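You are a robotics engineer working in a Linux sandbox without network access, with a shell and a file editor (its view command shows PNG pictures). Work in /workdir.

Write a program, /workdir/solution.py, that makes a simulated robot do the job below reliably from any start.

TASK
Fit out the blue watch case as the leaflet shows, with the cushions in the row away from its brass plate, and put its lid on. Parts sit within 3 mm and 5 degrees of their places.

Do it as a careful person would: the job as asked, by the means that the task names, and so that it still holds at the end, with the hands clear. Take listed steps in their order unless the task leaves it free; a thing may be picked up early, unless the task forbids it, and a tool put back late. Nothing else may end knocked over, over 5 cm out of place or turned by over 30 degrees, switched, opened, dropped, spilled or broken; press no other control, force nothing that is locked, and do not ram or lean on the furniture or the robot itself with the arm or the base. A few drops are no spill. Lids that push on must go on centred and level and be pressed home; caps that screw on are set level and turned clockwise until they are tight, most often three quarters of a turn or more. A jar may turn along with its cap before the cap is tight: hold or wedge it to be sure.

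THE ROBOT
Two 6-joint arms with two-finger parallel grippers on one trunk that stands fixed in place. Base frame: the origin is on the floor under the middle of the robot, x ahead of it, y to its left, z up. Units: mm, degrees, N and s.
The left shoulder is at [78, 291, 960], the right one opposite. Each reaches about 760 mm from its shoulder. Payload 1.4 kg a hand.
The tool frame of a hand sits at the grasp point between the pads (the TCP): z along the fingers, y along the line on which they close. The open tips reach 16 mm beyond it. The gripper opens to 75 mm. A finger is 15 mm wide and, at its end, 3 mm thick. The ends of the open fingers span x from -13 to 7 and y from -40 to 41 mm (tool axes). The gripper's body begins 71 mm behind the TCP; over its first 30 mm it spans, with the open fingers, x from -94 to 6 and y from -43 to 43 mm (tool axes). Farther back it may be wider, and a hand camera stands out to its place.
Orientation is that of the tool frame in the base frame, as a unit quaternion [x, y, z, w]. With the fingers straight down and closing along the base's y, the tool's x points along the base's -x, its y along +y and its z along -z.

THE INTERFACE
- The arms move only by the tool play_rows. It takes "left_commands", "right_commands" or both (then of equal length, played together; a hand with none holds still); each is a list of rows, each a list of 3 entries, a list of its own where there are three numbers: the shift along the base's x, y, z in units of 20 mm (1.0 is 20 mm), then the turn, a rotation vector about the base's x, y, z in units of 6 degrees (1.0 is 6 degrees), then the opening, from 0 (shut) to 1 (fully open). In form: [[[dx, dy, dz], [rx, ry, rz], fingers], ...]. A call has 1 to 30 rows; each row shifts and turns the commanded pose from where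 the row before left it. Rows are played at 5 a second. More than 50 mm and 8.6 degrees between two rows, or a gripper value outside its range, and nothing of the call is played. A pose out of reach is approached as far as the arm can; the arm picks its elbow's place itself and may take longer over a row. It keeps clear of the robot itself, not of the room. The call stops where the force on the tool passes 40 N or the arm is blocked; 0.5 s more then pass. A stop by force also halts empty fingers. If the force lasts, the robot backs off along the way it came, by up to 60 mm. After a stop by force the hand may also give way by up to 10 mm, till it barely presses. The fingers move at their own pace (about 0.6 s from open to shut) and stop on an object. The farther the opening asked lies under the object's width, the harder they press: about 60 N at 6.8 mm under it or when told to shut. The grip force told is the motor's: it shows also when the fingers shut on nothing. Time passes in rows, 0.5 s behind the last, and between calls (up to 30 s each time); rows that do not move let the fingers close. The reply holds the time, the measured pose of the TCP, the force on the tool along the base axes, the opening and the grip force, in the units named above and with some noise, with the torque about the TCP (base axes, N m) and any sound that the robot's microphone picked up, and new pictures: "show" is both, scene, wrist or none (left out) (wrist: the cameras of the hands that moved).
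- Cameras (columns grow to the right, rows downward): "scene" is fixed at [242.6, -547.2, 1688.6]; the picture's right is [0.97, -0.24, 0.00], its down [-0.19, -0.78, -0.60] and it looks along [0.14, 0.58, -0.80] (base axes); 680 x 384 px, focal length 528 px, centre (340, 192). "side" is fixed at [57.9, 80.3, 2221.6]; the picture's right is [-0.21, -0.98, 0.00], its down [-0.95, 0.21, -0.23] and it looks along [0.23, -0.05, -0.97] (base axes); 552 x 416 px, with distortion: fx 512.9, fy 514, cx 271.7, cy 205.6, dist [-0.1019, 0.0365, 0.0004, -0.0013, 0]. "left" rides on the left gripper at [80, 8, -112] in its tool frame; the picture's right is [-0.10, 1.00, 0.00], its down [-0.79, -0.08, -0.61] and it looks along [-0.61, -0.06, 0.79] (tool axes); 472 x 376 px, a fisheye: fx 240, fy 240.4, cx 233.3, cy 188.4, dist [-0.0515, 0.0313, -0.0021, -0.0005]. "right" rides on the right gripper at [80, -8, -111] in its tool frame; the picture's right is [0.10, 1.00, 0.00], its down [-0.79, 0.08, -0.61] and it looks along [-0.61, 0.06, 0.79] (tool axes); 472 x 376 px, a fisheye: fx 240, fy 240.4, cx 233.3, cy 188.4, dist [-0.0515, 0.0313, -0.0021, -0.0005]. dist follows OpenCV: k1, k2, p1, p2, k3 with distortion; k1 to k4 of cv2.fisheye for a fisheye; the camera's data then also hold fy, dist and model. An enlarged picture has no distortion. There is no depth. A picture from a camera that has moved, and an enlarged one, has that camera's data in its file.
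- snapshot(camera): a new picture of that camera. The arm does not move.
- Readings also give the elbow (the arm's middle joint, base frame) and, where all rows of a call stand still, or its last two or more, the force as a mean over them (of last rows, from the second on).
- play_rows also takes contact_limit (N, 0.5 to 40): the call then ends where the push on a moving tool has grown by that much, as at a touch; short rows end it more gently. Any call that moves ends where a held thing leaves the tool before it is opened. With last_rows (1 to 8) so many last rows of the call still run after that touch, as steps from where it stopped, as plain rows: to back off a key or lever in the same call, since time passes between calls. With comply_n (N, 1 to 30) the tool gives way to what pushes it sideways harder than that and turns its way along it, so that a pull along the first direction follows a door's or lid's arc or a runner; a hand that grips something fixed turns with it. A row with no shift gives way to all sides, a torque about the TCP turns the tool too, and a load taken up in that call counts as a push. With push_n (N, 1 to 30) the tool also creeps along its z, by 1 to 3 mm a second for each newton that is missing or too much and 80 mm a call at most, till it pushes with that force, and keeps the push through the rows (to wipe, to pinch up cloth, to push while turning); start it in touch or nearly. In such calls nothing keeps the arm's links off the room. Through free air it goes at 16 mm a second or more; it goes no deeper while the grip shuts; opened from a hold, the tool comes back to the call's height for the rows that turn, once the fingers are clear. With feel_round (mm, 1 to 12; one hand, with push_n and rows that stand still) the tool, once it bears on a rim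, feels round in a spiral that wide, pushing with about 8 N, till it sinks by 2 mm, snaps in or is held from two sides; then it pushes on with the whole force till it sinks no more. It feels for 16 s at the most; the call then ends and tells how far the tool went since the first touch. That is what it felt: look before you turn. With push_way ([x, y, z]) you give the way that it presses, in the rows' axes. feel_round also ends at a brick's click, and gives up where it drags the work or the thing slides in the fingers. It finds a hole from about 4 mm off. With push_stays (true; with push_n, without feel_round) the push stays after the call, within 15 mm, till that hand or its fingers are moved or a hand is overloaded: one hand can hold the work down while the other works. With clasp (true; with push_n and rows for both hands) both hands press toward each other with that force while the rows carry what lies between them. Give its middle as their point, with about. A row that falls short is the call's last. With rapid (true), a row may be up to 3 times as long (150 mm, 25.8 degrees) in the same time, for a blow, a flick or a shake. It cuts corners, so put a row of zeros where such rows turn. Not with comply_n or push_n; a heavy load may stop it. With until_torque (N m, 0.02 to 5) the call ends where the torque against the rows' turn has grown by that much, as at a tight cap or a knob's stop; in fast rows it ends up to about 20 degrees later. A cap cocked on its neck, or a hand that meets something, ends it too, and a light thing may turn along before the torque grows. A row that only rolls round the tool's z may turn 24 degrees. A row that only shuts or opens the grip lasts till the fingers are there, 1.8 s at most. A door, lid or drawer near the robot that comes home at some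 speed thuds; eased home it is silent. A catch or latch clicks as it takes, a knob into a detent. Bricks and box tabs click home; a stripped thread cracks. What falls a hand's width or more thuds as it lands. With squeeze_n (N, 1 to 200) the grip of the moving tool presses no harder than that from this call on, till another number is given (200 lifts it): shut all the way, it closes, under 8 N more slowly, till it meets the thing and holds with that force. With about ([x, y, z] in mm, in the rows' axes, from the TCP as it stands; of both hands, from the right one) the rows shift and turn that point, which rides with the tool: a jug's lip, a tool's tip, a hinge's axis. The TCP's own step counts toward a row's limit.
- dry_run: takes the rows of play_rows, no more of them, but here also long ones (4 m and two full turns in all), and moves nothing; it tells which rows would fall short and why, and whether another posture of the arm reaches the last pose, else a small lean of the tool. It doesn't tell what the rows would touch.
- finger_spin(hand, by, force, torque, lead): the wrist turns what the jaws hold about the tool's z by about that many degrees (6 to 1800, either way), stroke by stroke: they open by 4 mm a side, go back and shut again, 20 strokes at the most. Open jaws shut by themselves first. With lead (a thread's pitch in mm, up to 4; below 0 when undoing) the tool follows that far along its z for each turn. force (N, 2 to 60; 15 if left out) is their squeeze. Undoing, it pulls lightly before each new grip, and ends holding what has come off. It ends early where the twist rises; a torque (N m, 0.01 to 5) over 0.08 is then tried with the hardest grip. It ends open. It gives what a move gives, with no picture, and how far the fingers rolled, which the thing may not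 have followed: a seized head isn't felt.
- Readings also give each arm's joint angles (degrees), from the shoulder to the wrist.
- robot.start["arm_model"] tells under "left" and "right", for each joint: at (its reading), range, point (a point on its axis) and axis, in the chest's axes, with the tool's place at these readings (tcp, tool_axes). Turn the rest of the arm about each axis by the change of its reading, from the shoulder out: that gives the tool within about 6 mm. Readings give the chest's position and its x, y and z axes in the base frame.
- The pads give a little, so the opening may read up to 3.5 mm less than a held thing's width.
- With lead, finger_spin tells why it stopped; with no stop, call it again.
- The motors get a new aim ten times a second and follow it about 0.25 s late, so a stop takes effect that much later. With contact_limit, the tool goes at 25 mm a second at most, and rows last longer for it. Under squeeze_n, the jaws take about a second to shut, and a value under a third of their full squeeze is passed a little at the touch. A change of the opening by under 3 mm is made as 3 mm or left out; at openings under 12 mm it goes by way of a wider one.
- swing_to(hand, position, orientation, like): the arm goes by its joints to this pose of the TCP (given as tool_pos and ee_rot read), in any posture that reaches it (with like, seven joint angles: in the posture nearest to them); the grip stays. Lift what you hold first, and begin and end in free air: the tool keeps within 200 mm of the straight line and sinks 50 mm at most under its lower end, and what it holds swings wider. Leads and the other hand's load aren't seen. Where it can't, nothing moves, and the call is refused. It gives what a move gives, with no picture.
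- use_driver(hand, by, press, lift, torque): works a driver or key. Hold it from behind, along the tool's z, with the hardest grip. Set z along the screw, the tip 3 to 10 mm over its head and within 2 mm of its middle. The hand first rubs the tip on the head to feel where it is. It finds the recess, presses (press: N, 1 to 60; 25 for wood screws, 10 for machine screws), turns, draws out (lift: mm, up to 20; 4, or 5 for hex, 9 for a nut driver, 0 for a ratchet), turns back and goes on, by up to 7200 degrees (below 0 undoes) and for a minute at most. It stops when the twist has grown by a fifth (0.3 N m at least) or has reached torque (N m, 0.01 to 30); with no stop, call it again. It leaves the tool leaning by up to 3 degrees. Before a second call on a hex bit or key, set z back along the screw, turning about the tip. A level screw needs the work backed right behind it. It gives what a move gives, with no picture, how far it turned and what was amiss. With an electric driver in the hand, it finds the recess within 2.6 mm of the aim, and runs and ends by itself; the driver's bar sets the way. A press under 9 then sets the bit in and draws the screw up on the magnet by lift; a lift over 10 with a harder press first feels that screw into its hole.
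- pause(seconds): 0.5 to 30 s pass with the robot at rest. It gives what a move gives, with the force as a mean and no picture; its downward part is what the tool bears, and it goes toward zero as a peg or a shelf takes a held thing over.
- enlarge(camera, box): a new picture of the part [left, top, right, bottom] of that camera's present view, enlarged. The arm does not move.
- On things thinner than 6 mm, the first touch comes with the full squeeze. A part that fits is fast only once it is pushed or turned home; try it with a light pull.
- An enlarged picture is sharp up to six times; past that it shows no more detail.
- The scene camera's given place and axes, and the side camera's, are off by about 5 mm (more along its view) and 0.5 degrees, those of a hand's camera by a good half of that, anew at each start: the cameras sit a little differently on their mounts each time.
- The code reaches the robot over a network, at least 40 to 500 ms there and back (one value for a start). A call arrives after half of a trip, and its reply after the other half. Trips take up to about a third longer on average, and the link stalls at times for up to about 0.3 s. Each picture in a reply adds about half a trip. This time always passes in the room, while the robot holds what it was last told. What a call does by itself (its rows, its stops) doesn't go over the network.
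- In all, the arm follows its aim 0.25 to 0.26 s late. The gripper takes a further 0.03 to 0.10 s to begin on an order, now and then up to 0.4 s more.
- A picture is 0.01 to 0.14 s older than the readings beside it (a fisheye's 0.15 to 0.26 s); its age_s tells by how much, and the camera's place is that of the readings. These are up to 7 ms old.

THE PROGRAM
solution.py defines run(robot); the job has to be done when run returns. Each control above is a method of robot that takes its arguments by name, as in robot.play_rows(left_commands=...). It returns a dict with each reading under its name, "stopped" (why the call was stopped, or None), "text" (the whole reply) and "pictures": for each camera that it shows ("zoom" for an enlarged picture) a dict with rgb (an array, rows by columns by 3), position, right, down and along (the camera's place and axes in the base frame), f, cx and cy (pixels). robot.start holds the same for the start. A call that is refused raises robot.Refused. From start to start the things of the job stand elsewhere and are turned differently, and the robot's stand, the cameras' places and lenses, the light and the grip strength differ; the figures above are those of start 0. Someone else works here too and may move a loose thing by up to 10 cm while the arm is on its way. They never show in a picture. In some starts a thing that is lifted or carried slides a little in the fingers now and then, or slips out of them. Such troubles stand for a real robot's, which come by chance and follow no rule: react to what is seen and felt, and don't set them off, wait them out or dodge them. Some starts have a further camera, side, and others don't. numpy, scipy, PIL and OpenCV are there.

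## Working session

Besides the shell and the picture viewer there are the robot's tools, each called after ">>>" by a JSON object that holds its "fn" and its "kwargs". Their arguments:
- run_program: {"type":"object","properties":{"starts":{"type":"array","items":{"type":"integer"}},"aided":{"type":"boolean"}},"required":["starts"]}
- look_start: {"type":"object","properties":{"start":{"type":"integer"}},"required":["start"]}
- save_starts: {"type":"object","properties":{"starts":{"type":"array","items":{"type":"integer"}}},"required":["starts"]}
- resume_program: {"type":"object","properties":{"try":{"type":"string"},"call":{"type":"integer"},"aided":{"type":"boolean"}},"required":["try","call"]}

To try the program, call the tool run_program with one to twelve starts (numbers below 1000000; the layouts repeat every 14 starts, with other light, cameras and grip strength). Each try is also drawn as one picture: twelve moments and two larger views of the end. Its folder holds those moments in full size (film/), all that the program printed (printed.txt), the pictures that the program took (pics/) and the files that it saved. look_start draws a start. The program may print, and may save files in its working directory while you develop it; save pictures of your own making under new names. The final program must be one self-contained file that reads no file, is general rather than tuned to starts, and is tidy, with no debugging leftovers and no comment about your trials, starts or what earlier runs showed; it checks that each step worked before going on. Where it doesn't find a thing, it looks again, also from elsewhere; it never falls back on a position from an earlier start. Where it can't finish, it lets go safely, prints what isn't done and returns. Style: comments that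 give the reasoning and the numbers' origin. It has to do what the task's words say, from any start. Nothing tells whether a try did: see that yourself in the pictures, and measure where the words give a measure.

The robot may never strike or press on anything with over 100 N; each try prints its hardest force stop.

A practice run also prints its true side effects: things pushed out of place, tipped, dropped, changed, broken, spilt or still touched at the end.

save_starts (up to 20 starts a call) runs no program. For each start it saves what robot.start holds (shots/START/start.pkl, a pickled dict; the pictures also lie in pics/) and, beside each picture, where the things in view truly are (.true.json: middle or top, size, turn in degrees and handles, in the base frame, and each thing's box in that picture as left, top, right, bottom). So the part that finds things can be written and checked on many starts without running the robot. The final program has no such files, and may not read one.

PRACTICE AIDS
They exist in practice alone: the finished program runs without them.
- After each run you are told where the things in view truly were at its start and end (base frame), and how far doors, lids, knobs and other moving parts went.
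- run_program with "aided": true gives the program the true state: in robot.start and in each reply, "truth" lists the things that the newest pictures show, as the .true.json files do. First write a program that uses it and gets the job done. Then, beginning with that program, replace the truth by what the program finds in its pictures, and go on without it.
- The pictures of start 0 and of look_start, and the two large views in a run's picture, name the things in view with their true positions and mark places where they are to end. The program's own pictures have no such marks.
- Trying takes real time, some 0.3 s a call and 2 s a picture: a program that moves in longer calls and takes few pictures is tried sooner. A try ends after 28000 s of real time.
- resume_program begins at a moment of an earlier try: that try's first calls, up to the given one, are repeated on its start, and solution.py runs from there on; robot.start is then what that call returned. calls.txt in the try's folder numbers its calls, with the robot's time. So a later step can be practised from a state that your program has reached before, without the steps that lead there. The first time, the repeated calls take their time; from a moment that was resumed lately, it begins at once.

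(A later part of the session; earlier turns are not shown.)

View /workdir/v/m1.png

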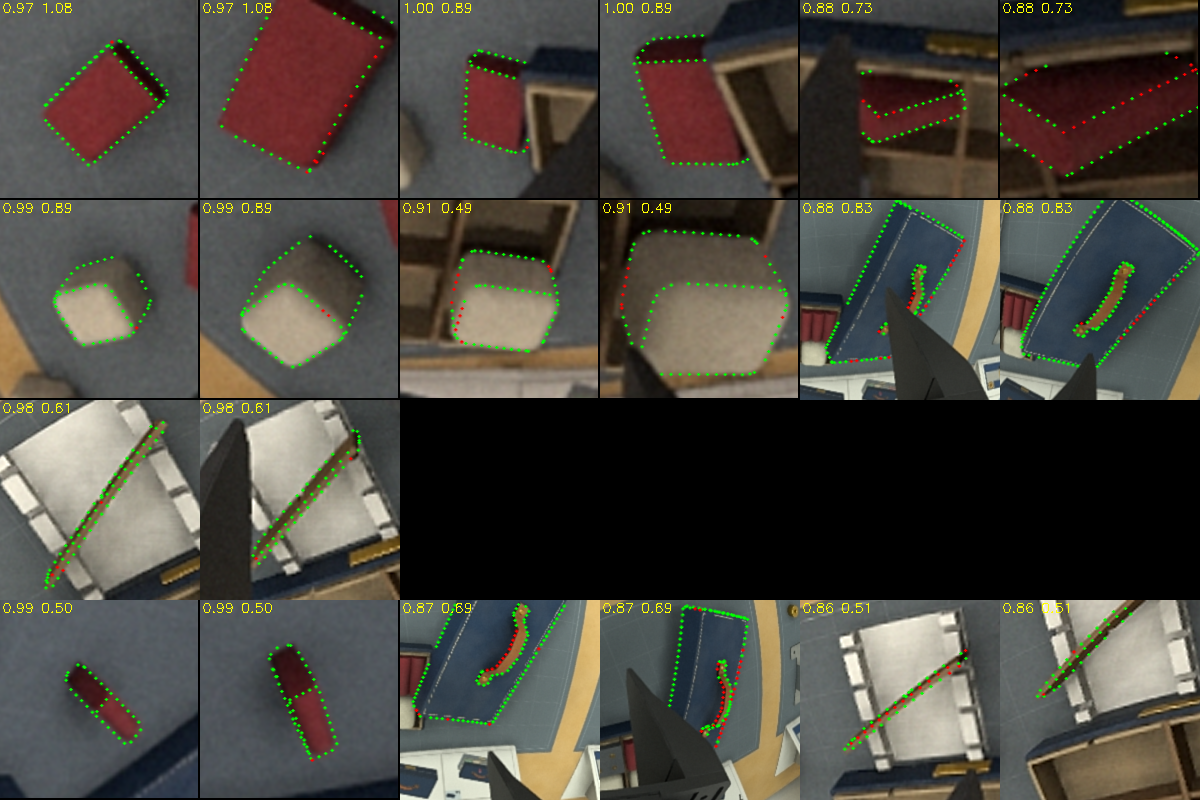

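```bash
cd /workdir && ls && wc -l src/*.py && cat build.py ed.py
```

```text
ba.py
ba4.pkl
ba4b.pkl
base0.py
build.py
col.pkl
devwrap.py
dv.py
ed.py
exp1.py
exp2.py
exp3.py
exp4.py
f0.py
f1.py
f2.py
f3.py
fake.py
held.py
inhand.py
jq.py
kin_old.py
lg.py
pics
rep.py
rep2.py
replay.py
runs
shapes_param.py
shots
solution.py
src
src_012
src_015
src_018
src_019
src_020
start0
t0.py
t1.py
t10.py
t11.py
t12.py
t13.py
t14.py
t15.py
t16.py
t17.py
t18.py
t19.py
t2.py
t20.py
t21.py
t22.py
t23.py
t24.py
t3.py
t4.py
t5.py
t6.py
t7.py
t8.py
t9.py
ut.py
v
views4.pkl
vis_old.py
   142 src/arm.py
   110 src/fall.py
   151 src/find.py
   124 src/fit.py
    76 src/geo.py
   398 src/job.py
    35 src/kin.py
   293 src/plan.py
   158 src/shapes.py
   190 src/vis.py
   218 src/world.py
  1895 total
"""build.py final | build.py dev [stop=N] [resume=path]"""
import sys, re
mods = ['geo', 'shapes', 'kin', 'vis', 'world', 'find', 'fall', 'plan', 'arm', 'fit', 'job']
parts = [re.sub(r'^from \w+ import \*\n', '', open(f'/workdir/src/{m}.py').read(), flags=re.M).strip('\n') for m in mods]
text = '\n\n\n'.join(parts) + '\n'
opt = dict(a.split('=') for a in sys.argv[2:])
if sys.argv[1] == 'final':
    text = re.sub(r'^ *dbg\w*\(.*\n', '', text, flags=re.M)
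else:
    text += f"\nSKIP = [{opt.get('skip', '')}]\nSTOP_AFTER = {opt.get('stop')}\nRESUME = {('/workdir/' + opt['resume']) if 'resume' in opt else None!r}\n" + open('/workdir/devwrap.py').read()
    if 'exp' in opt: text += open('/workdir/' + opt['exp']).read()
compile(text, 'solution.py', 'exec')
open('/workdir/solution.py', 'w').write(text)
print(len(text.split('\n')), 'lines')
def sub(f,a,b):
    f='/workdir/'+f; s=open(f).read(); assert s.count(a)==1,(f,s.count(a),a); open(f,'w').write(s.replace(a,b))
def between(f,a,b,new):
    f='/workdir/'+f; s=open(f).read(); assert s.count(a)==1,(f,s.count(a),a); i=s.index(a); j=s.index(b,i+1); open(f,'w').write(s[:i]+new+s[j:])
```

```bash
cd /workdir && cat src/job.py
```

```text
from fit import *
# ------------------------------------------------------------------------------------------------
# The job
# ------------------------------------------------------------------------------------------------

PARK = {side: pose([270, sign * 450, 980], hand_axes(sign * 30, 0)) for side, sign in (('left', 1), ('right', -1))}
# Where the hands look from: x, y, z, heading, lean. The first four show the whole table.
VIEWS = [('left', 340, 260, 970, 0, 0), ('left', 470, 260, 990, 0, 12),
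         ('right', 340, -160, 970, 0, 0), ('right', 470, -160, 990, 0, 12),
         ('right', 400, -20, 950, 30, 5), ('right', 400, -300, 970, -15, 5),
         ('left', 400, 420, 970, 20, 5), ('left', 400, 110, 950, -25, 5),
         ('left', 560, 330, 960, 0, 25), ('left', 290, 200, 940, -20, -10),
         ('right', 560, -230, 960, 0, 25), ('right', 290, -200, 940, 20, -10)]
SQUEEZE = {'cushion': 5, 'roll': 20, 'pad': 25, 'coffer': 25, 'case': 30}      # N; the others take the full grip
TOLERANCE = np.array([2.7] * 3 + [4.5] * 3)     # mm and degrees: the task's, less the pictures' error
PATIENCE = 12               # moves and setbacks in a row that bring no new part into the case


class Job:
    def __init__(self, robot):
        hands = []
        for side in PIVOT:
            hands.append(Hand(side, reading(robot.start, side), camera_pose(robot.start['pictures'][side])))
            hands[-1].set_gap(robot.start[side + '_finger_gap'])
        self.case, self.holder = Node('case'), Node('holder')
        self.parts = [Node(kind) for kind, _ in SEATS]
        # Big things are looked for first, as they hide the small ones and tell most about the hand's error.
        self.world = World(hands, [self.case, self.holder] + sorted(self.parts, key=lambda part: part.kind != 'lid'))
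        for divider, y in zip(self.parts, HOLDER_SLOTS):
            divider.parent, divider.local = self.holder, pose([0, y, HOLDER_FOOT])
            self.world.loosen(divider, [1, 0.3, 0.2, 1, 0.1, 0.2])
        self.arms = {hand.kind: Arm(robot, self.world, hand) for hand in hands}
        self.picture = self.colours = self.planner = self.move = self.unchecked = None
        self.plate = np.zeros(3)        # the sum of what the pictures say of the way that the brass plate faces
        self.seated = {}                # for each step that is done, the move that did it
        self.redone, self.unsure = [], set()    # steps that were undone, and those whose part still sits badly
        self.troubled, self.idle = False, 0

    # -------------------------------------------------------------------------------------- seeing

    def missing(self):
        return [thing for thing in self.world.things if thing.local is None]

    def look(self, arm, pushed=False, gripped=None):
        """Take a picture and fit the world to it. What plainly isn't where it was is looked for anew."""
        world, hand = self.world, arm.hand
        self.picture = arm.picture()
        for thing in world.known():
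            if thing.parent is None:
                world.loosen(thing, level(2, 0.7) if pushed and thing is self.case else level(0.3, 0.15))
        if arm.load:
            world.loosen(arm.load, [0.15, 0.05, 0.15, 0.05, 0.15, 0.05])
        dbg_held(arm)
        world.fit(self.picture, world.known() + hand.fingers)
        if arm.load:    # now and then it slides down in the fingers by some mm
            down = np.r_[-hand.T[2, :3] * [1, 0, 1], 0, 0, 0]
            self.refit(arm.load, np.vstack([6 * down, np.diag([0.4, 0.1, 0.4, 0.1, 0.7, 0.1])]), 0.5)
        dbg_held(arm, self.picture)
        self.colours = Colours(self.picture)
        for thing in world.known():
            if thing.parent is None and thing is not gripped:
                self.confirm(thing)
        given_up = set()
        for thing in self.missing():
            if thing.kind not in given_up and not find(world, self.colours, thing):
                given_up.add(thing.kind)
        if self.case.sightings and not self.seated:
            self.plate += self.colours.plate_side(world, self.case)
            dbg('plate', self.plate * 10)
        dbg_look(self, arm)

    def refit(self, thing, spreads, least=FOUND):
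        """See whether clearly more of a thing's edges fit the last picture some way off; if so it is there."""
        world, family = self.world, self.world.family(thing)
        before, (share, count) = world.save(), world.match(self.picture, family)
        world.loosen(thing, spreads)
        world.fit(self.picture, family)
        new_share, new_count = world.match(self.picture, family)
        better = new_share > least and new_share * new_count > (share + 0.12) * count + 2
        dbg_refit(thing, better, share, count, new_share, new_count, before[1][world.nodes.index(thing)]['local'])
        if not better:
            world.restore(before)
        return better

    def confirm(self, thing):
        """Follow a thing that has been moved, and forget one that the last picture should show but doesn't."""
        family = self.world.family(thing)
        shown = self.colours.shown(family)
        share, count = self.world.match(self.picture, family)
        steep = unit(self.picture.camera[:3, 3] - thing.T[:3, 3])[2] > 0.3      # a flat view tells little
        if shown < 0.5 or count < 15:
            return
        if share > FOUND:
            thing.sightings += 1
        elif not self.refit(thing, level(6, 8 if thing.kind in SMALL else 2)):
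            if shown > 0.7 and steep and (share < 0.45 or not thing.sightings):
                dbg('lost', thing.kind, thing.T[:3, 3])
                self.world.forget(thing)

    def expect(self, thing, planned):
        if thing not in self.world.known() or norm(twist_to(planned, thing.T)) > 20:
            raise Trouble(f'the {thing.kind} has been moved')

    def surveyed(self):
        """At first each thing has to be seen twice, and the plate's side has to be clear."""
        return not self.missing() and (self.planner or abs(self.plate @ self.case.T[:3, 1]) > 0.5
                                       and all(thing.sightings or thing.parent for thing in self.world.things))

    def survey(self):
        """Look round till everything is found; for a thing that was lost, first near its last place."""
        views = VIEWS
        if self.planner and self.missing():
            last = self.missing()[0].last_seen[:2, 3]
            views = sorted(VIEWS, key=lambda view: norm(last - view[1:3] - [40, 0]))
        for side, x, y, z, heading, lean in views:
            if self.surveyed():
                break
            self.travel(self.arms[side], pose([x, y, z], hand_axes(heading, lean)), 75)
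            self.look(self.arms[side])
        if self.missing() and not self.planner:
            raise Trouble('not found: ' + ', '.join(thing.kind for thing in self.missing()))
        if self.case.local is None:
            raise Trouble('not found: case')
        if not self.seated and self.plate @ self.case.T[:3, 1] > 0:
            self.world.set(self.case, self.case.T @ pose(yaw=180), None, level(3, 1))
        self.planner = self.planner or Planner(self.world, self.case)

    def overlook(self, leans):
        """Point a hand at the case from 150 mm off, with the first of these leans at which one can."""
        middle = apply(self.case.T, 20 * UP)
        for lean, side in itertools.product(leans, sorted(PIVOT, key=lambda side: norm(middle - PIVOT[side]))):
            x, y, _ = middle - PIVOT[side]
            view = pose(middle, hand_axes(np.degrees(np.arctan2(y, x)), lean)) @ pose([15, 0, -150])
            if self.arms[side].hand.spare(view[None])[0] > 15:
                break
        self.travel(self.arms[side], view, 75)
        self.look(self.arms[side])

    def sits(self, move, strict=False):
        """Whether the last picture shows the part in its seat. One that is not is entered where it is."""
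        thing = move.thing
        if thing not in self.world.known():
            raise Trouble('the case has been moved')
        share, count = self.world.match(self.picture, [thing])
        if count > 15 and share < FOUND:
            self.refit(thing, [3, 3, 8, 4, 4, 3] if thing.kind in SMALL else [1, 1, 6, 1.5, 1.5, 0.5])
        off = twist_to(move.goal, thing.local)
        dbg('  seated', thing.kind, off, share, count)
        return (abs(off) < TOLERANCE).all() and not (strict and thing.kind == 'cushion' and abs(off[0]) > 2)

    def check(self):
        """A part that seems to sit badly gets a second look. So does the lid, and before it all that was in doubt
        and the cushions, which have room to be pushed aside. A divider that has reached the floor is in its slots."""
        last = self.unchecked
        kind = last.thing.kind
        moves = [last] if kind == 'lid' or kind in SMALL and not self.sits(last, True) else []
        if len(self.seated) == len(SEATS) - 1:
            moves += [move for seat, move in self.seated.items()
                      if (move.thing.kind == 'cushion' or seat in self.unsure) and move not in moves]
        for move in moves:
            self.world.loosen(move.thing, [1.5, 0.5, 0.5, 0.5, 0.5, 1])
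        if moves:
            self.overlook((30, 40, 50) if kind == 'lid' else (10, 20, 30, 40))
        for move in moves:
            self.unsure.discard(move.seat)
            if self.sits(move, move is last):
                continue
            if self.redone.count(move.seat) < 2 and np.isfinite(self.planner.to_seat([move.thing], move.seat).cost):
                print(f'The {move.thing.kind} sits badly, and is taken out again.')
                self.redone.append(self.seated.pop(move.seat).seat)
            elif not self.sits(move):
                self.unsure.add(move.seat)
        self.unchecked = None

    # -------------------------------------------------------------------------------------- moving

    def travel(self, arm, jaws, opening=None):
        """One arm works at a time; the other waits at its own side."""
        for other in self.arms.values():
            if other is not arm:
                self.park(other)
        if opening and not arm.load:
            arm.opening = opening
        arm.travel(jaws, self.planner and self.planner.leaflet)

    def park(self, arm):
        if norm(twist_to(arm.hand.read, PARK[arm.side])[:3]) > 40:
            arm.travel(PARK[arm.side], self.planner and self.planner.leaflet)

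    def take(self, arm, move):
        thing, world, hand = move.thing, self.world, arm.hand
        planned = thing.T
        self.travel(arm, raised(planned @ move.local, HOVER), move.opening)
        self.look(arm)
        self.expect(thing, planned)
        arm.go(raised(thing.T @ move.local, 16), 2 * SLOW)
        arm.go(raised(thing.T @ move.local, 1.5))       # the hand sinks by about this much as the jaws bite
        dbg('grip error', twist_to(thing.T @ move.local, hand.jaws.T))
        arm.set_fingers(0, SQUEEZE.get(thing.kind, 200))
        if not move.width / 4 < hand.gap < move.width + 4:
            arm.set_fingers(move.opening)
            self.planner.doubt(move)
            raise Trouble(f'the grip on the {thing.kind} missed')
        if thing.kind in SMALL:
            self.square(thing, hand)
        world.loosen(thing, level(1, 8 if move.rough else 2))
        self.look(arm, gripped=thing)
        if thing not in world.known():
            arm.set_fingers(move.opening)
            raise Trouble(f'the {thing.kind} has been moved')
        dbg('gap', hand.gap, move.width, 'in hand', twist_to(inv(move.local), inv(hand.jaws.T) @ thing.T))
        world.set(thing, thing.T, hand, [0.5, 0.15, 0.5, 0.2, 0.3, 0.15])
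        if thing is not self.case:
            arm.rise(20)

    @staticmethod
    def square(thing, hand):
        """The jaws draw a small thing to their middle and turn it square. A cushion they also squash."""
        jaws = hand.jaws.T
        across = unit(jaws[:3, 1] * [1, 1, 0])
        turn = wrap(np.degrees(np.arctan2(across[1], across[0])) - yaw_of(thing.T), 90)
        shift = across * (across @ (apply(jaws, [0, 0, TIP]) - thing.T[:3, 3]))
        thing.local = inv(thing.parent.T if thing.parent else np.eye(4)) @ nudged(thing.T, np.r_[shift, 0, 0, turn])
        if thing.kind == 'cushion':
            squashed = abs(across @ thing.T[:3, :3]) > 0.7
            thing.shape = cushion_shape(np.where(squashed, (hand.gap + 0.5) / (2 * thing.shape.high), 1))

    def let_go(self, arm, T, parent, spreads):
        """Open the hand, and enter its load at that pose."""
        thing = arm.load
        thing.shape = SHAPES[thing.kind]
        self.world.set(thing, T, parent, spreads)
        arm.set_fingers(float(release(self.move.width)))

    def put_down(self, arm, goal):
        """Set the load on the table; the case only slides there."""
        thing, move = arm.load, self.move

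        def on_table(T):
            return pose([T[0, 3], T[1, 3], TABLE_Z], yaw=yaw_of(T))

        def resting():
            """The jaws go where they were planned to; the thing keeps any turn that it took in them."""
            return arm.jaws_for(on_table(goal @ move.local @ inv(arm.hand.jaws.T) @ thing.T))

        if thing is self.case:
            arm.go(resting())
        else:
            self.travel(arm, raised(resting(), 25))
            self.look(arm)
            arm.go(raised(resting(), 8))
            arm.go(raised(resting(), -1), CREEP)
        dbg('put down at', twist_to(goal, thing.T))
        self.let_go(arm, on_table(thing.T), None, level(2, 2))
        arm.rise(HOVER, 2 * SLOW)
        self.look(arm)

    def put_back(self, arm):
        """Return the load to where it was taken from, so that it can be taken anew."""
        parent, local = self.move.origin
        if parent is None:
            return self.put_down(arm, local)
        if parent.local is None:
            raise Trouble(f'not found: {parent.kind}')
        planned, height = parent.T, local[2, 3]
        self.travel(arm, arm.jaws_for(raised(planned @ local, 35)))
        self.look(arm)
        self.expect(parent, planned)
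        Fitting(parent, arm, local, None).pass_through((height + 35, 0, 0), (height - 3, 0, 0))
        self.let_go(arm, parent.T @ local, parent, [1.5, 0.5, 2, 1, 1, 0.5])
        arm.rise(HOVER, 2 * SLOW)

    def seat(self, arm, move):
        """Bring the load into its seat. False if it can't be done with this grip."""
        thing, planned = move.thing, self.case.T

        def look(pushed=False):
            self.look(arm, pushed)
            self.expect(self.case, planned)

        def drop():
            grip = inv(thing.T) @ arm.hand.jaws.T
            if np.isinf(reach_cost(arm.hand, (self.case.T @ entering(thing.kind, move.goal) @ grip)[None], 40, -6))[0]:
                return np.inf
            return self.planner.drop(thing, move.goal, grip[None], np.array([move.width]))[0]

        if drop() > DROP + 1:
            return False
        above = raised(move.goal, RIM + 28 - move.goal[2, 3])
        if thing.kind == 'lid':     # it hides what is under it, so the case is first looked at from beside
            side = np.sign(apply(inv(planned), PIVOT[arm.side])[1])
            self.travel(arm, arm.jaws_for(planned @ pose([0, side * 110, 20]) @ above))
            look()
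            arm.go(arm.jaws_for(self.case.T @ above), 2 * SLOW)
        else:
            self.travel(arm, arm.jaws_for(planned @ above))
            look()
        while move.attempts < len(AIMS) and drop() <= DROP + 1:
            move.attempts += 1
            if Fitting(self.case, arm, move.goal, look).enter(move.attempts - 1, drop):
                break
        else:
            return False
        spreads = [0.5, 0.3, 2, 0.5, 1, 0.1] if 'divider' in thing.kind else [1, 1, 1, 1, 1, 1]
        self.seated[move.seat] = self.unchecked = move
        self.let_go(arm, self.case.T @ move.goal, self.case, abs(np.kron(np.eye(2), move.goal[:3, :3]) @ spreads))
        arm.rise(2 * HOVER if thing.kind == 'lid' else HOVER, 2 * SLOW)
        self.look(arm, pushed=True)
        return True

    def recover(self):
        """After a setback: see what the hands still hold, and lift them clear."""
        for arm in self.arms.values():
            arm.settle()
            thing = arm.load
            if thing is self.case:
                self.let_go(arm, pose([*thing.T[:2, 3], TABLE_Z], yaw=yaw_of(thing.T)), None, level(10, 5))
            elif thing and arm.hand.gap < self.move.width / 4:
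                print(f'The {thing.kind} has slipped out of the hand.')
                thing.shape = SHAPES[thing.kind]
                self.world.forget(thing)
            if arm.hand.T[2, 3] < SAFE_Z + HOVER:
                arm.rise(HOVER)
        self.troubled = False

    # ------------------------------------------------------------------------------------ deciding

    def next_move(self):
        planner, done = self.planner, [move.thing for move in self.seated.values()]
        seats = [seat for seat in range(len(SEATS)) if seat not in self.seated]
        loose = [part for part in self.parts if part not in done and part in self.world.known()]
        things = [part for part in loose if part.kind == SEATS[seats[0]][0]]
        if not things:
            raise Trouble(f'not found: {SEATS[seats[0]][0]}')
        pressed = self.idle and planner.case_room() < 1     # failed attempts drag the case along
        if not self.seated or pressed or planner.case_cost(self.case.T[None], seats[:1])[0] > 4:
            move = planner.shift_case(seats)
            if move.cost < -5:
                return move
        things = [part for part in things if part.parent is self.case] or things     # one that sits badly comes first
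        move = planner.to_seat(things, seats[0])
        if np.isinf(move.cost):
            others = [part for part in loose if part.kind in SMALL and part is not things[0]]
            move = cheapest([move] + planner.make_room(things[0], others))
        if np.isinf(move.cost):
            raise Trouble(f'no hand can take the {things[0].kind} to its place')
        return move

    def carry(self):
        """Make the next move, or go on with the one under way."""
        if not any(arm.load for arm in self.arms.values()):
            self.move = self.next_move()
            dbg_move(self.move)
            self.take(self.arms[self.move.hand.kind], self.move)
        move, arm = self.move, self.arms[self.move.hand.kind]
        if move.seat is None:
            self.put_down(arm, move.goal)
        elif not self.seat(arm, move):
            print(f'The {move.thing.kind} does not go in as it is held, and is put back.')
            self.planner.doubt(move)
            self.put_back(arm)

    def run(self):
        most = 0
        while (len(self.seated) < len(SEATS) or self.unchecked) and self.idle < PATIENCE:
            dbg_checkpoint(self)
            try:
                if self.troubled:
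                    self.recover()
                self.survey()
                if not self.unchecked:
                    self.carry()
                if self.unchecked:
                    self.check()
            except Trouble as trouble:
                print(f'Setback: {trouble}.')
                self.troubled = True
            most, self.idle = (len(self.seated), 0) if len(self.seated) > most else (most, self.idle + 1)
        self.finish()

    def finish(self):
        """Lay down anything that is still held, take the hands away and report."""
        try:
            if self.troubled:
                self.recover()
            for arm in self.arms.values():
                if arm.load:
                    self.put_back(arm)
            for arm in self.arms.values():
                self.park(arm)
        except Trouble as trouble:
            print(f'Setback: {trouble}.')
        undone = [kind for seat, (kind, _) in enumerate(SEATS) if seat not in self.seated or seat in self.unsure]
        print('Not in place: ' + ', '.join(undone) + '.' if undone else 'The case is fitted out and its lid is on.')


def run(robot):
    Job(robot).run()
```

```bash
cd /workdir && cat src/geo.py src/shapes.py src/kin.py
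```

```text
import itertools

import cv2
import numpy as np
from scipy.linalg import block_diag
from scipy.ndimage import gaussian_filter1d, maximum_filter
from scipy.spatial import ConvexHull
from scipy.spatial.transform import Rotation

# ------------------------------------------------------------------------------------------------
# Poses: 4 x 4 matrices, in mm and degrees. A twist is a shift followed by a rotation vector.
# ------------------------------------------------------------------------------------------------

UP = np.array([0.0, 0.0, 1.0])


def rot(vector):
    matrices = Rotation.from_rotvec(np.reshape(vector, (-1, 3)), degrees=True).as_matrix()
    return matrices.reshape(np.shape(vector) + (3,))


def rotvec(matrix):
    return Rotation.from_matrix(matrix[:3, :3]).as_rotvec(degrees=True)


def pose(place=(0, 0, 0), axes=None, yaw=0.0):
    """One pose, or a stack of them for a stack of places."""
    T = np.tile(np.eye(4), np.shape(place)[:-1] + (1, 1))
    T[..., :3, :3] = rot(np.multiply.outer(yaw, UP)) if axes is None else axes
    T[..., :3, 3] = place
    return T


def inv(T):
    return np.linalg.inv(T)


def apply(T, points):
    """Points carried by one pose, or by each of a stack of poses."""
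    if T.ndim > 2 and np.ndim(points) > 1:
        return points @ np.swapaxes(T[..., :3, :3], -1, -2) + T[..., None, :3, 3]
    return np.asarray(points, float) @ np.swapaxes(T[..., :3, :3], -1, -2) + T[..., :3, 3]


def nudged(T, twist):
    """T shifted and turned about its own origin, along the axes that T is given in."""
    return pose(T[..., :3, 3] + twist[..., :3], rot(twist[..., 3:]) @ T[..., :3, :3])


def twist_to(A, B):
    """The twist for which nudged(A, twist) is B."""
    return np.r_[B[:3, 3] - A[:3, 3], rotvec(B[:3, :3] @ A[:3, :3].T)]


def raised(T, height):
    return pose([0, 0, height]) @ T


def yaw_of(T):
    return np.degrees(np.arctan2(T[1, 0], T[0, 0]))


def wrap(angle, period=360.0):
    return (angle + period / 2) % period - period / 2


def dot(a, b):
    return (a * b).sum(-1)


def norm(v):
    return np.linalg.norm(v, axis=-1)


def unit(v):
    return v / (norm(v)[..., None] + 1e-12)
from geo import *
# ------------------------------------------------------------------------------------------------
# Shapes: a few convex solids each, with the origin under the thing's middle. All sizes were
# measured in enlarged pictures of the hand cameras.
# ------------------------------------------------------------------------------------------------

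TABLE_Z = 740.0
MAT = 0.8                       # things stand this deep in the cutting mat
FLOOR, SHELL, RIM = 6.0, 29.0, 36.0     # heights in the case: floor, blue shell, tan liner
PITCH = 60.0                    # of the slots in the liner
HOLDER_SLOTS = (48.0, 16.0, -16.0, -48.0)   # the long divider stands in the first
HOLDER_FOOT = 8.0

# Colours of faces that look up, in the light in which the mat has the first of them.
COLOURS = {'mat': (86, 90, 90), 'wood': (195, 148, 85), 'paper': (195, 188, 175), 'tan': (152, 128, 90),
           'blue': (50, 62, 79), 'brown': (120, 88, 58), 'steel': (150, 143, 131), 'red': (120, 48, 47),
           'grey': (80, 80, 78), 'green': (52, 91, 61), 'cream': (200, 186, 158), 'black': (70, 68, 66),
           'brass': (165, 132, 60), 'strap': (140, 92, 58)}
PAINTS = list(COLOURS)


class Solid:
    """The convex hull of some points: its faces for rays and clearances, its edges for matching."""

    def __init__(self, points, paint, matched=True):
        self.points = np.asarray(points, float)
        self.paint = PAINTS.index(paint)
        hull = ConvexHull(self.points)
        self.planes = hull.equations[np.unique(hull.equations.round(4), axis=0, return_index=True)[1]]
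        self.triangles, self.normals = self.points[hull.simplices], hull.equations[:, :3]
        self.low, self.high = self.points.min(0), self.points.max(0)
        self.centre = (self.low + self.high) / 2
        self.radius = norm(self.points - self.centre).max()
        self.edges = []
        for a, (ends, neighbours) in enumerate(zip(hull.simplices, hull.neighbors)):
            for k, b in enumerate(neighbours):
                na, nb = hull.equations[a, :3], hull.equations[b, :3]
                if matched and a < b and na @ nb < 0.9999:
                    self.edges.append(np.r_[self.points[np.delete(ends, k)].ravel(), na, nb])


class Shape:
    def __init__(self, *solids):
        self.solids = solids
        self.points = np.vstack([s.points for s in solids])
        self.low, self.high = self.points.min(0), self.points.max(0)
        self.centre = (self.low + self.high) / 2
        self.edges = np.array([e for s in solids for e in s.edges]).reshape(-1, 4, 3)

    def skin(self, count, rng):
        """Points spread over the surface, with their normals and paints."""
        triangles, normals, paints = map(np.concatenate, zip(*[
            (s.triangles, s.normals, [s.paint] * len(s.normals)) for s in self.solids]))
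        ends = np.cumsum(norm(np.cross(triangles[:, 1] - triangles[:, 0], triangles[:, 2] - triangles[:, 0])))
        which = np.searchsorted(ends, (np.arange(count) + 0.5) / count * ends[-1])
        return np.einsum('nk,nkj->nj', rng.dirichlet([1] * 3, count), triangles[which]), normals[which], paints[which]


def corners(xs, ys, zs):
    return list(itertools.product(xs, ys, zs))


def both(half):
    return -half, half


def prism(outline, ys):
    return [(x, y, z) for x, z in outline for y in ys]


def rounded(hx, hy, radius, zs):
    return [(sx * (hx - radius + radius * np.cos(a)), sy * (hy - radius + radius * np.sin(a)), z)
            for a in np.linspace(0, np.pi / 2, 4) for sx in both(1) for sy in both(1) for z in zs]


def stud(x, y, radius, zs):
    return Solid([(x + radius * np.cos(a), y + radius * np.sin(a), z)
                  for a in np.arange(12) * np.pi / 6 for z in zs], 'brass')


def pieces(half, cuts, width):
    """What is left of the stretch from -half to half between cuts of that width."""
    ends = [-half] + [cut + side * width / 2 for cut in sorted(cuts) for side in both(1)] + [half]
    return zip(ends[::2], ends[1::2])


def case_shape():
    """236 x 116 inside. The liner is 3.5 thick, with slots of 5 whose mouths flare by 1."""
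    solids = [Solid(corners(both(121.5), both(61.5), (1, FLOOR)), 'tan'),
              Solid(corners(both(22), (-67.5, -66.5), (8, 24)), 'brass', matched=False)]
    shell = np.array(rounded(126.5, 66.5, 3, (0, SHELL)))
    for axis, inner, half, slots in ((1, 58, 121.5, (-PITCH, 0, PITCH)), (0, 118, 61.5, (0,))):
        for side in both(1):
            outside = shell[shell[:, axis] * side > 0]
            inside = outside.copy()
            inside[:, axis] = side * (inner + 3.5)
            solids.append(Solid(np.vstack([outside, inside]), 'blue'))
            faces = (side * inner, side * (inner + 3.5))
            for (a, b), (c, d) in zip(pieces(half, slots, 5), pieces(half, slots, 7)):
                piece = np.array(corners((a, b), faces, (FLOOR, RIM - 1)) + corners((c, d), faces, (RIM,)))
                solids.append(Solid(piece[:, [1 - axis, axis, 2]], 'tan'))
    return Shape(*solids)


def divider_shape(half, notches, whole, notched):
    return Shape(Solid(corners(both(half), both(2), whole), 'brown'),
                 *[Solid(corners(xs, both(2), notched), 'brown') for xs in pieces(half, notches, 5)])


def cushion_shape(scale=1.0, radius=8.6):
    points = []
    for a in np.linspace(0, np.pi / 2, 5):
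        inset, rise = radius * (1 - np.cos(a)), radius * (1 - np.sin(a))
        points += rounded(21.9 - inset, 27 - inset, radius - inset, (rise, 42.5 - rise))
    return Shape(Solid(np.unique(np.round(points, 6), axis=0) * scale, 'cream'))


def roll_shape(radius=9.0):
    crown = [(radius * np.cos(a), 41.2 - radius + radius * np.sin(a)) for a in np.linspace(0, np.pi, 13)]
    return Shape(Solid(prism(crown + [(-radius, 0), (radius, 0)], both(27.5)), 'red'))


def lid_shape():
    """The strap is 16 wide and 4 thick, and arches 27 above the lid."""
    arch = [(61, 32.5), (44, 32.5), (29, 50.3), (0, 55.5)]
    links = [[(side * x, z - down) for x, z in ends for down in (0, 4)]
             for side in both(1) for ends in zip(arch, arch[1:])]
    return Shape(Solid(rounded(126.4, 66.5, 3, (0, 28.5)), 'blue'),
                 *[Solid(prism(link, both(8.1)), 'strap') for link in links])


def holder_shape():
    return Shape(Solid(corners(both(50), both(60), (0, 4.7)), 'steel'),
                 *[Solid(corners((x - 6, x + 6), ys, (4.7, 17.7)), 'steel')
                   for x in both(42) for ys in pieces(60, HOLDER_SLOTS, 6)])


# A finger at its tip, knee and root, in the tool's axes: z, from x, to x, inner y, outer y.
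FINGER = ((16, -5, 6.2, 0, 2.8), (-12, -29, 7.1, 0.5, 7.2), (-58, -90, 9.9, 1.9, 23.2))


def finger_shape(side):
    tip, knee, root = [corners((x0, x1), (side * y0, side * y1), (z,)) for z, x0, x1, y0, y1 in FINGER]
    return Shape(Solid(tip + knee, 'black'), Solid(knee + root, 'black'))


SHAPES = {
    'case': case_shape(), 'lid': lid_shape(), 'holder': holder_shape(),
    'long divider': divider_shape(120.7, (-PITCH, 0, PITCH), (0, 13.6), (13.6, 27.7)),
    'short divider': divider_shape(60.8, (0,), (14.2, 27.7), (0, 14.2)),
    'cushion': cushion_shape(), 'roll': roll_shape(),
    'pad': Shape(Solid(corners(both(27.4), both(27.4), (0, 39.7)), 'grey'),
                 *[stud(x, y, 3.3, (39, 39.9)) for x in both(11.8) for y in both(11.8)]),
    'coffer': Shape(Solid(corners(both(27.45), both(27.45), (0, 29.6)), 'green'), stud(0, 0, 6.4, (29.6, 42))),
    'finger -': finger_shape(-1), 'finger +': finger_shape(1),
    'palm': Shape(Solid(corners((-94, 11), both(62), (-101, -56)), 'black', matched=False),
                  Solid(corners((-80, -8), both(36), (-260, -101)), 'black', matched=False)),
}
from geo import *
# ------------------------------------------------------------------------------------------------
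# The arm's geometry, as robot.start["arm_model"] gives it for both arms
# ------------------------------------------------------------------------------------------------

PIVOT = {'left': np.array([60.0, 300.0, 960.0]), 'right': np.array([60.0, -300.0, 960.0])}
SHOULDER, UPPER_ARM, FOREARM, KNUCKLE = 20.0, 264.0, 252.25, 74.0
WRIST = np.array([-44.0, 0.0, -166.3])      # where the last two axes cross, in the tool's axes


def hand_axes(heading, lean):
    """Fingers down and leaning forward, toward heading, about the line on which they close."""
    return rot([0, 0, heading]) @ rot([0, -lean, 0]) @ np.diag([-1.0, 1.0, -1.0])


def posture(side, T):
    """For tool poses: a point on each joint's axis, the axes, and the reach that is left (mm)."""
    wrist, z = apply(T, WRIST), T[..., :3, 2]
    out = unit((wrist - PIVOT[side]) * [1, 1, 0])
    across = np.cross(UP, out)
    link = unit(z - across * dot(z, across)[..., None])
    knuckle, shoulder = wrist - KNUCKLE * link, PIVOT[side] + SHOULDER * out
    span = knuckle - shoulder
    bend = np.arccos(np.clip((dot(span, span) - UPPER_ARM ** 2 - FOREARM ** 2) / (2 * UPPER_ARM * FOREARM), -1, 1))
    lift = (np.arctan2(dot(span, out), span[..., 2])
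            - np.arctan2(FOREARM * np.sin(bend), UPPER_ARM + FOREARM * np.cos(bend)))
    elbow = shoulder + UPPER_ARM * (np.sin(lift)[..., None] * out + np.cos(lift)[..., None] * UP)
    swivel = np.cross(across, link)
    elbow_angle = np.degrees(bend) + 13.8       # the forearm is cranked by this much
    pitch = wrap(np.degrees(np.arctan2(dot(link, out), link[..., 2]) - lift) - elbow_angle)
    roll = np.degrees(np.arctan2(dot(np.cross(swivel, T[..., :3, 0]), z), dot(swivel, T[..., :3, 0])))
    # A degree to a joint's end counts like 3 mm to the stretched arm.
    spare = np.min([UPPER_ARM + FOREARM - norm(span), 3 * (88 - abs(pitch)), 3 * (118 - abs(roll)),
                    3 * (165 - elbow_angle)], 0)
    return (PIVOT[side], shoulder, elbow, knuckle, wrist, wrist), (UP, across, across, across, swivel, z), spare
```

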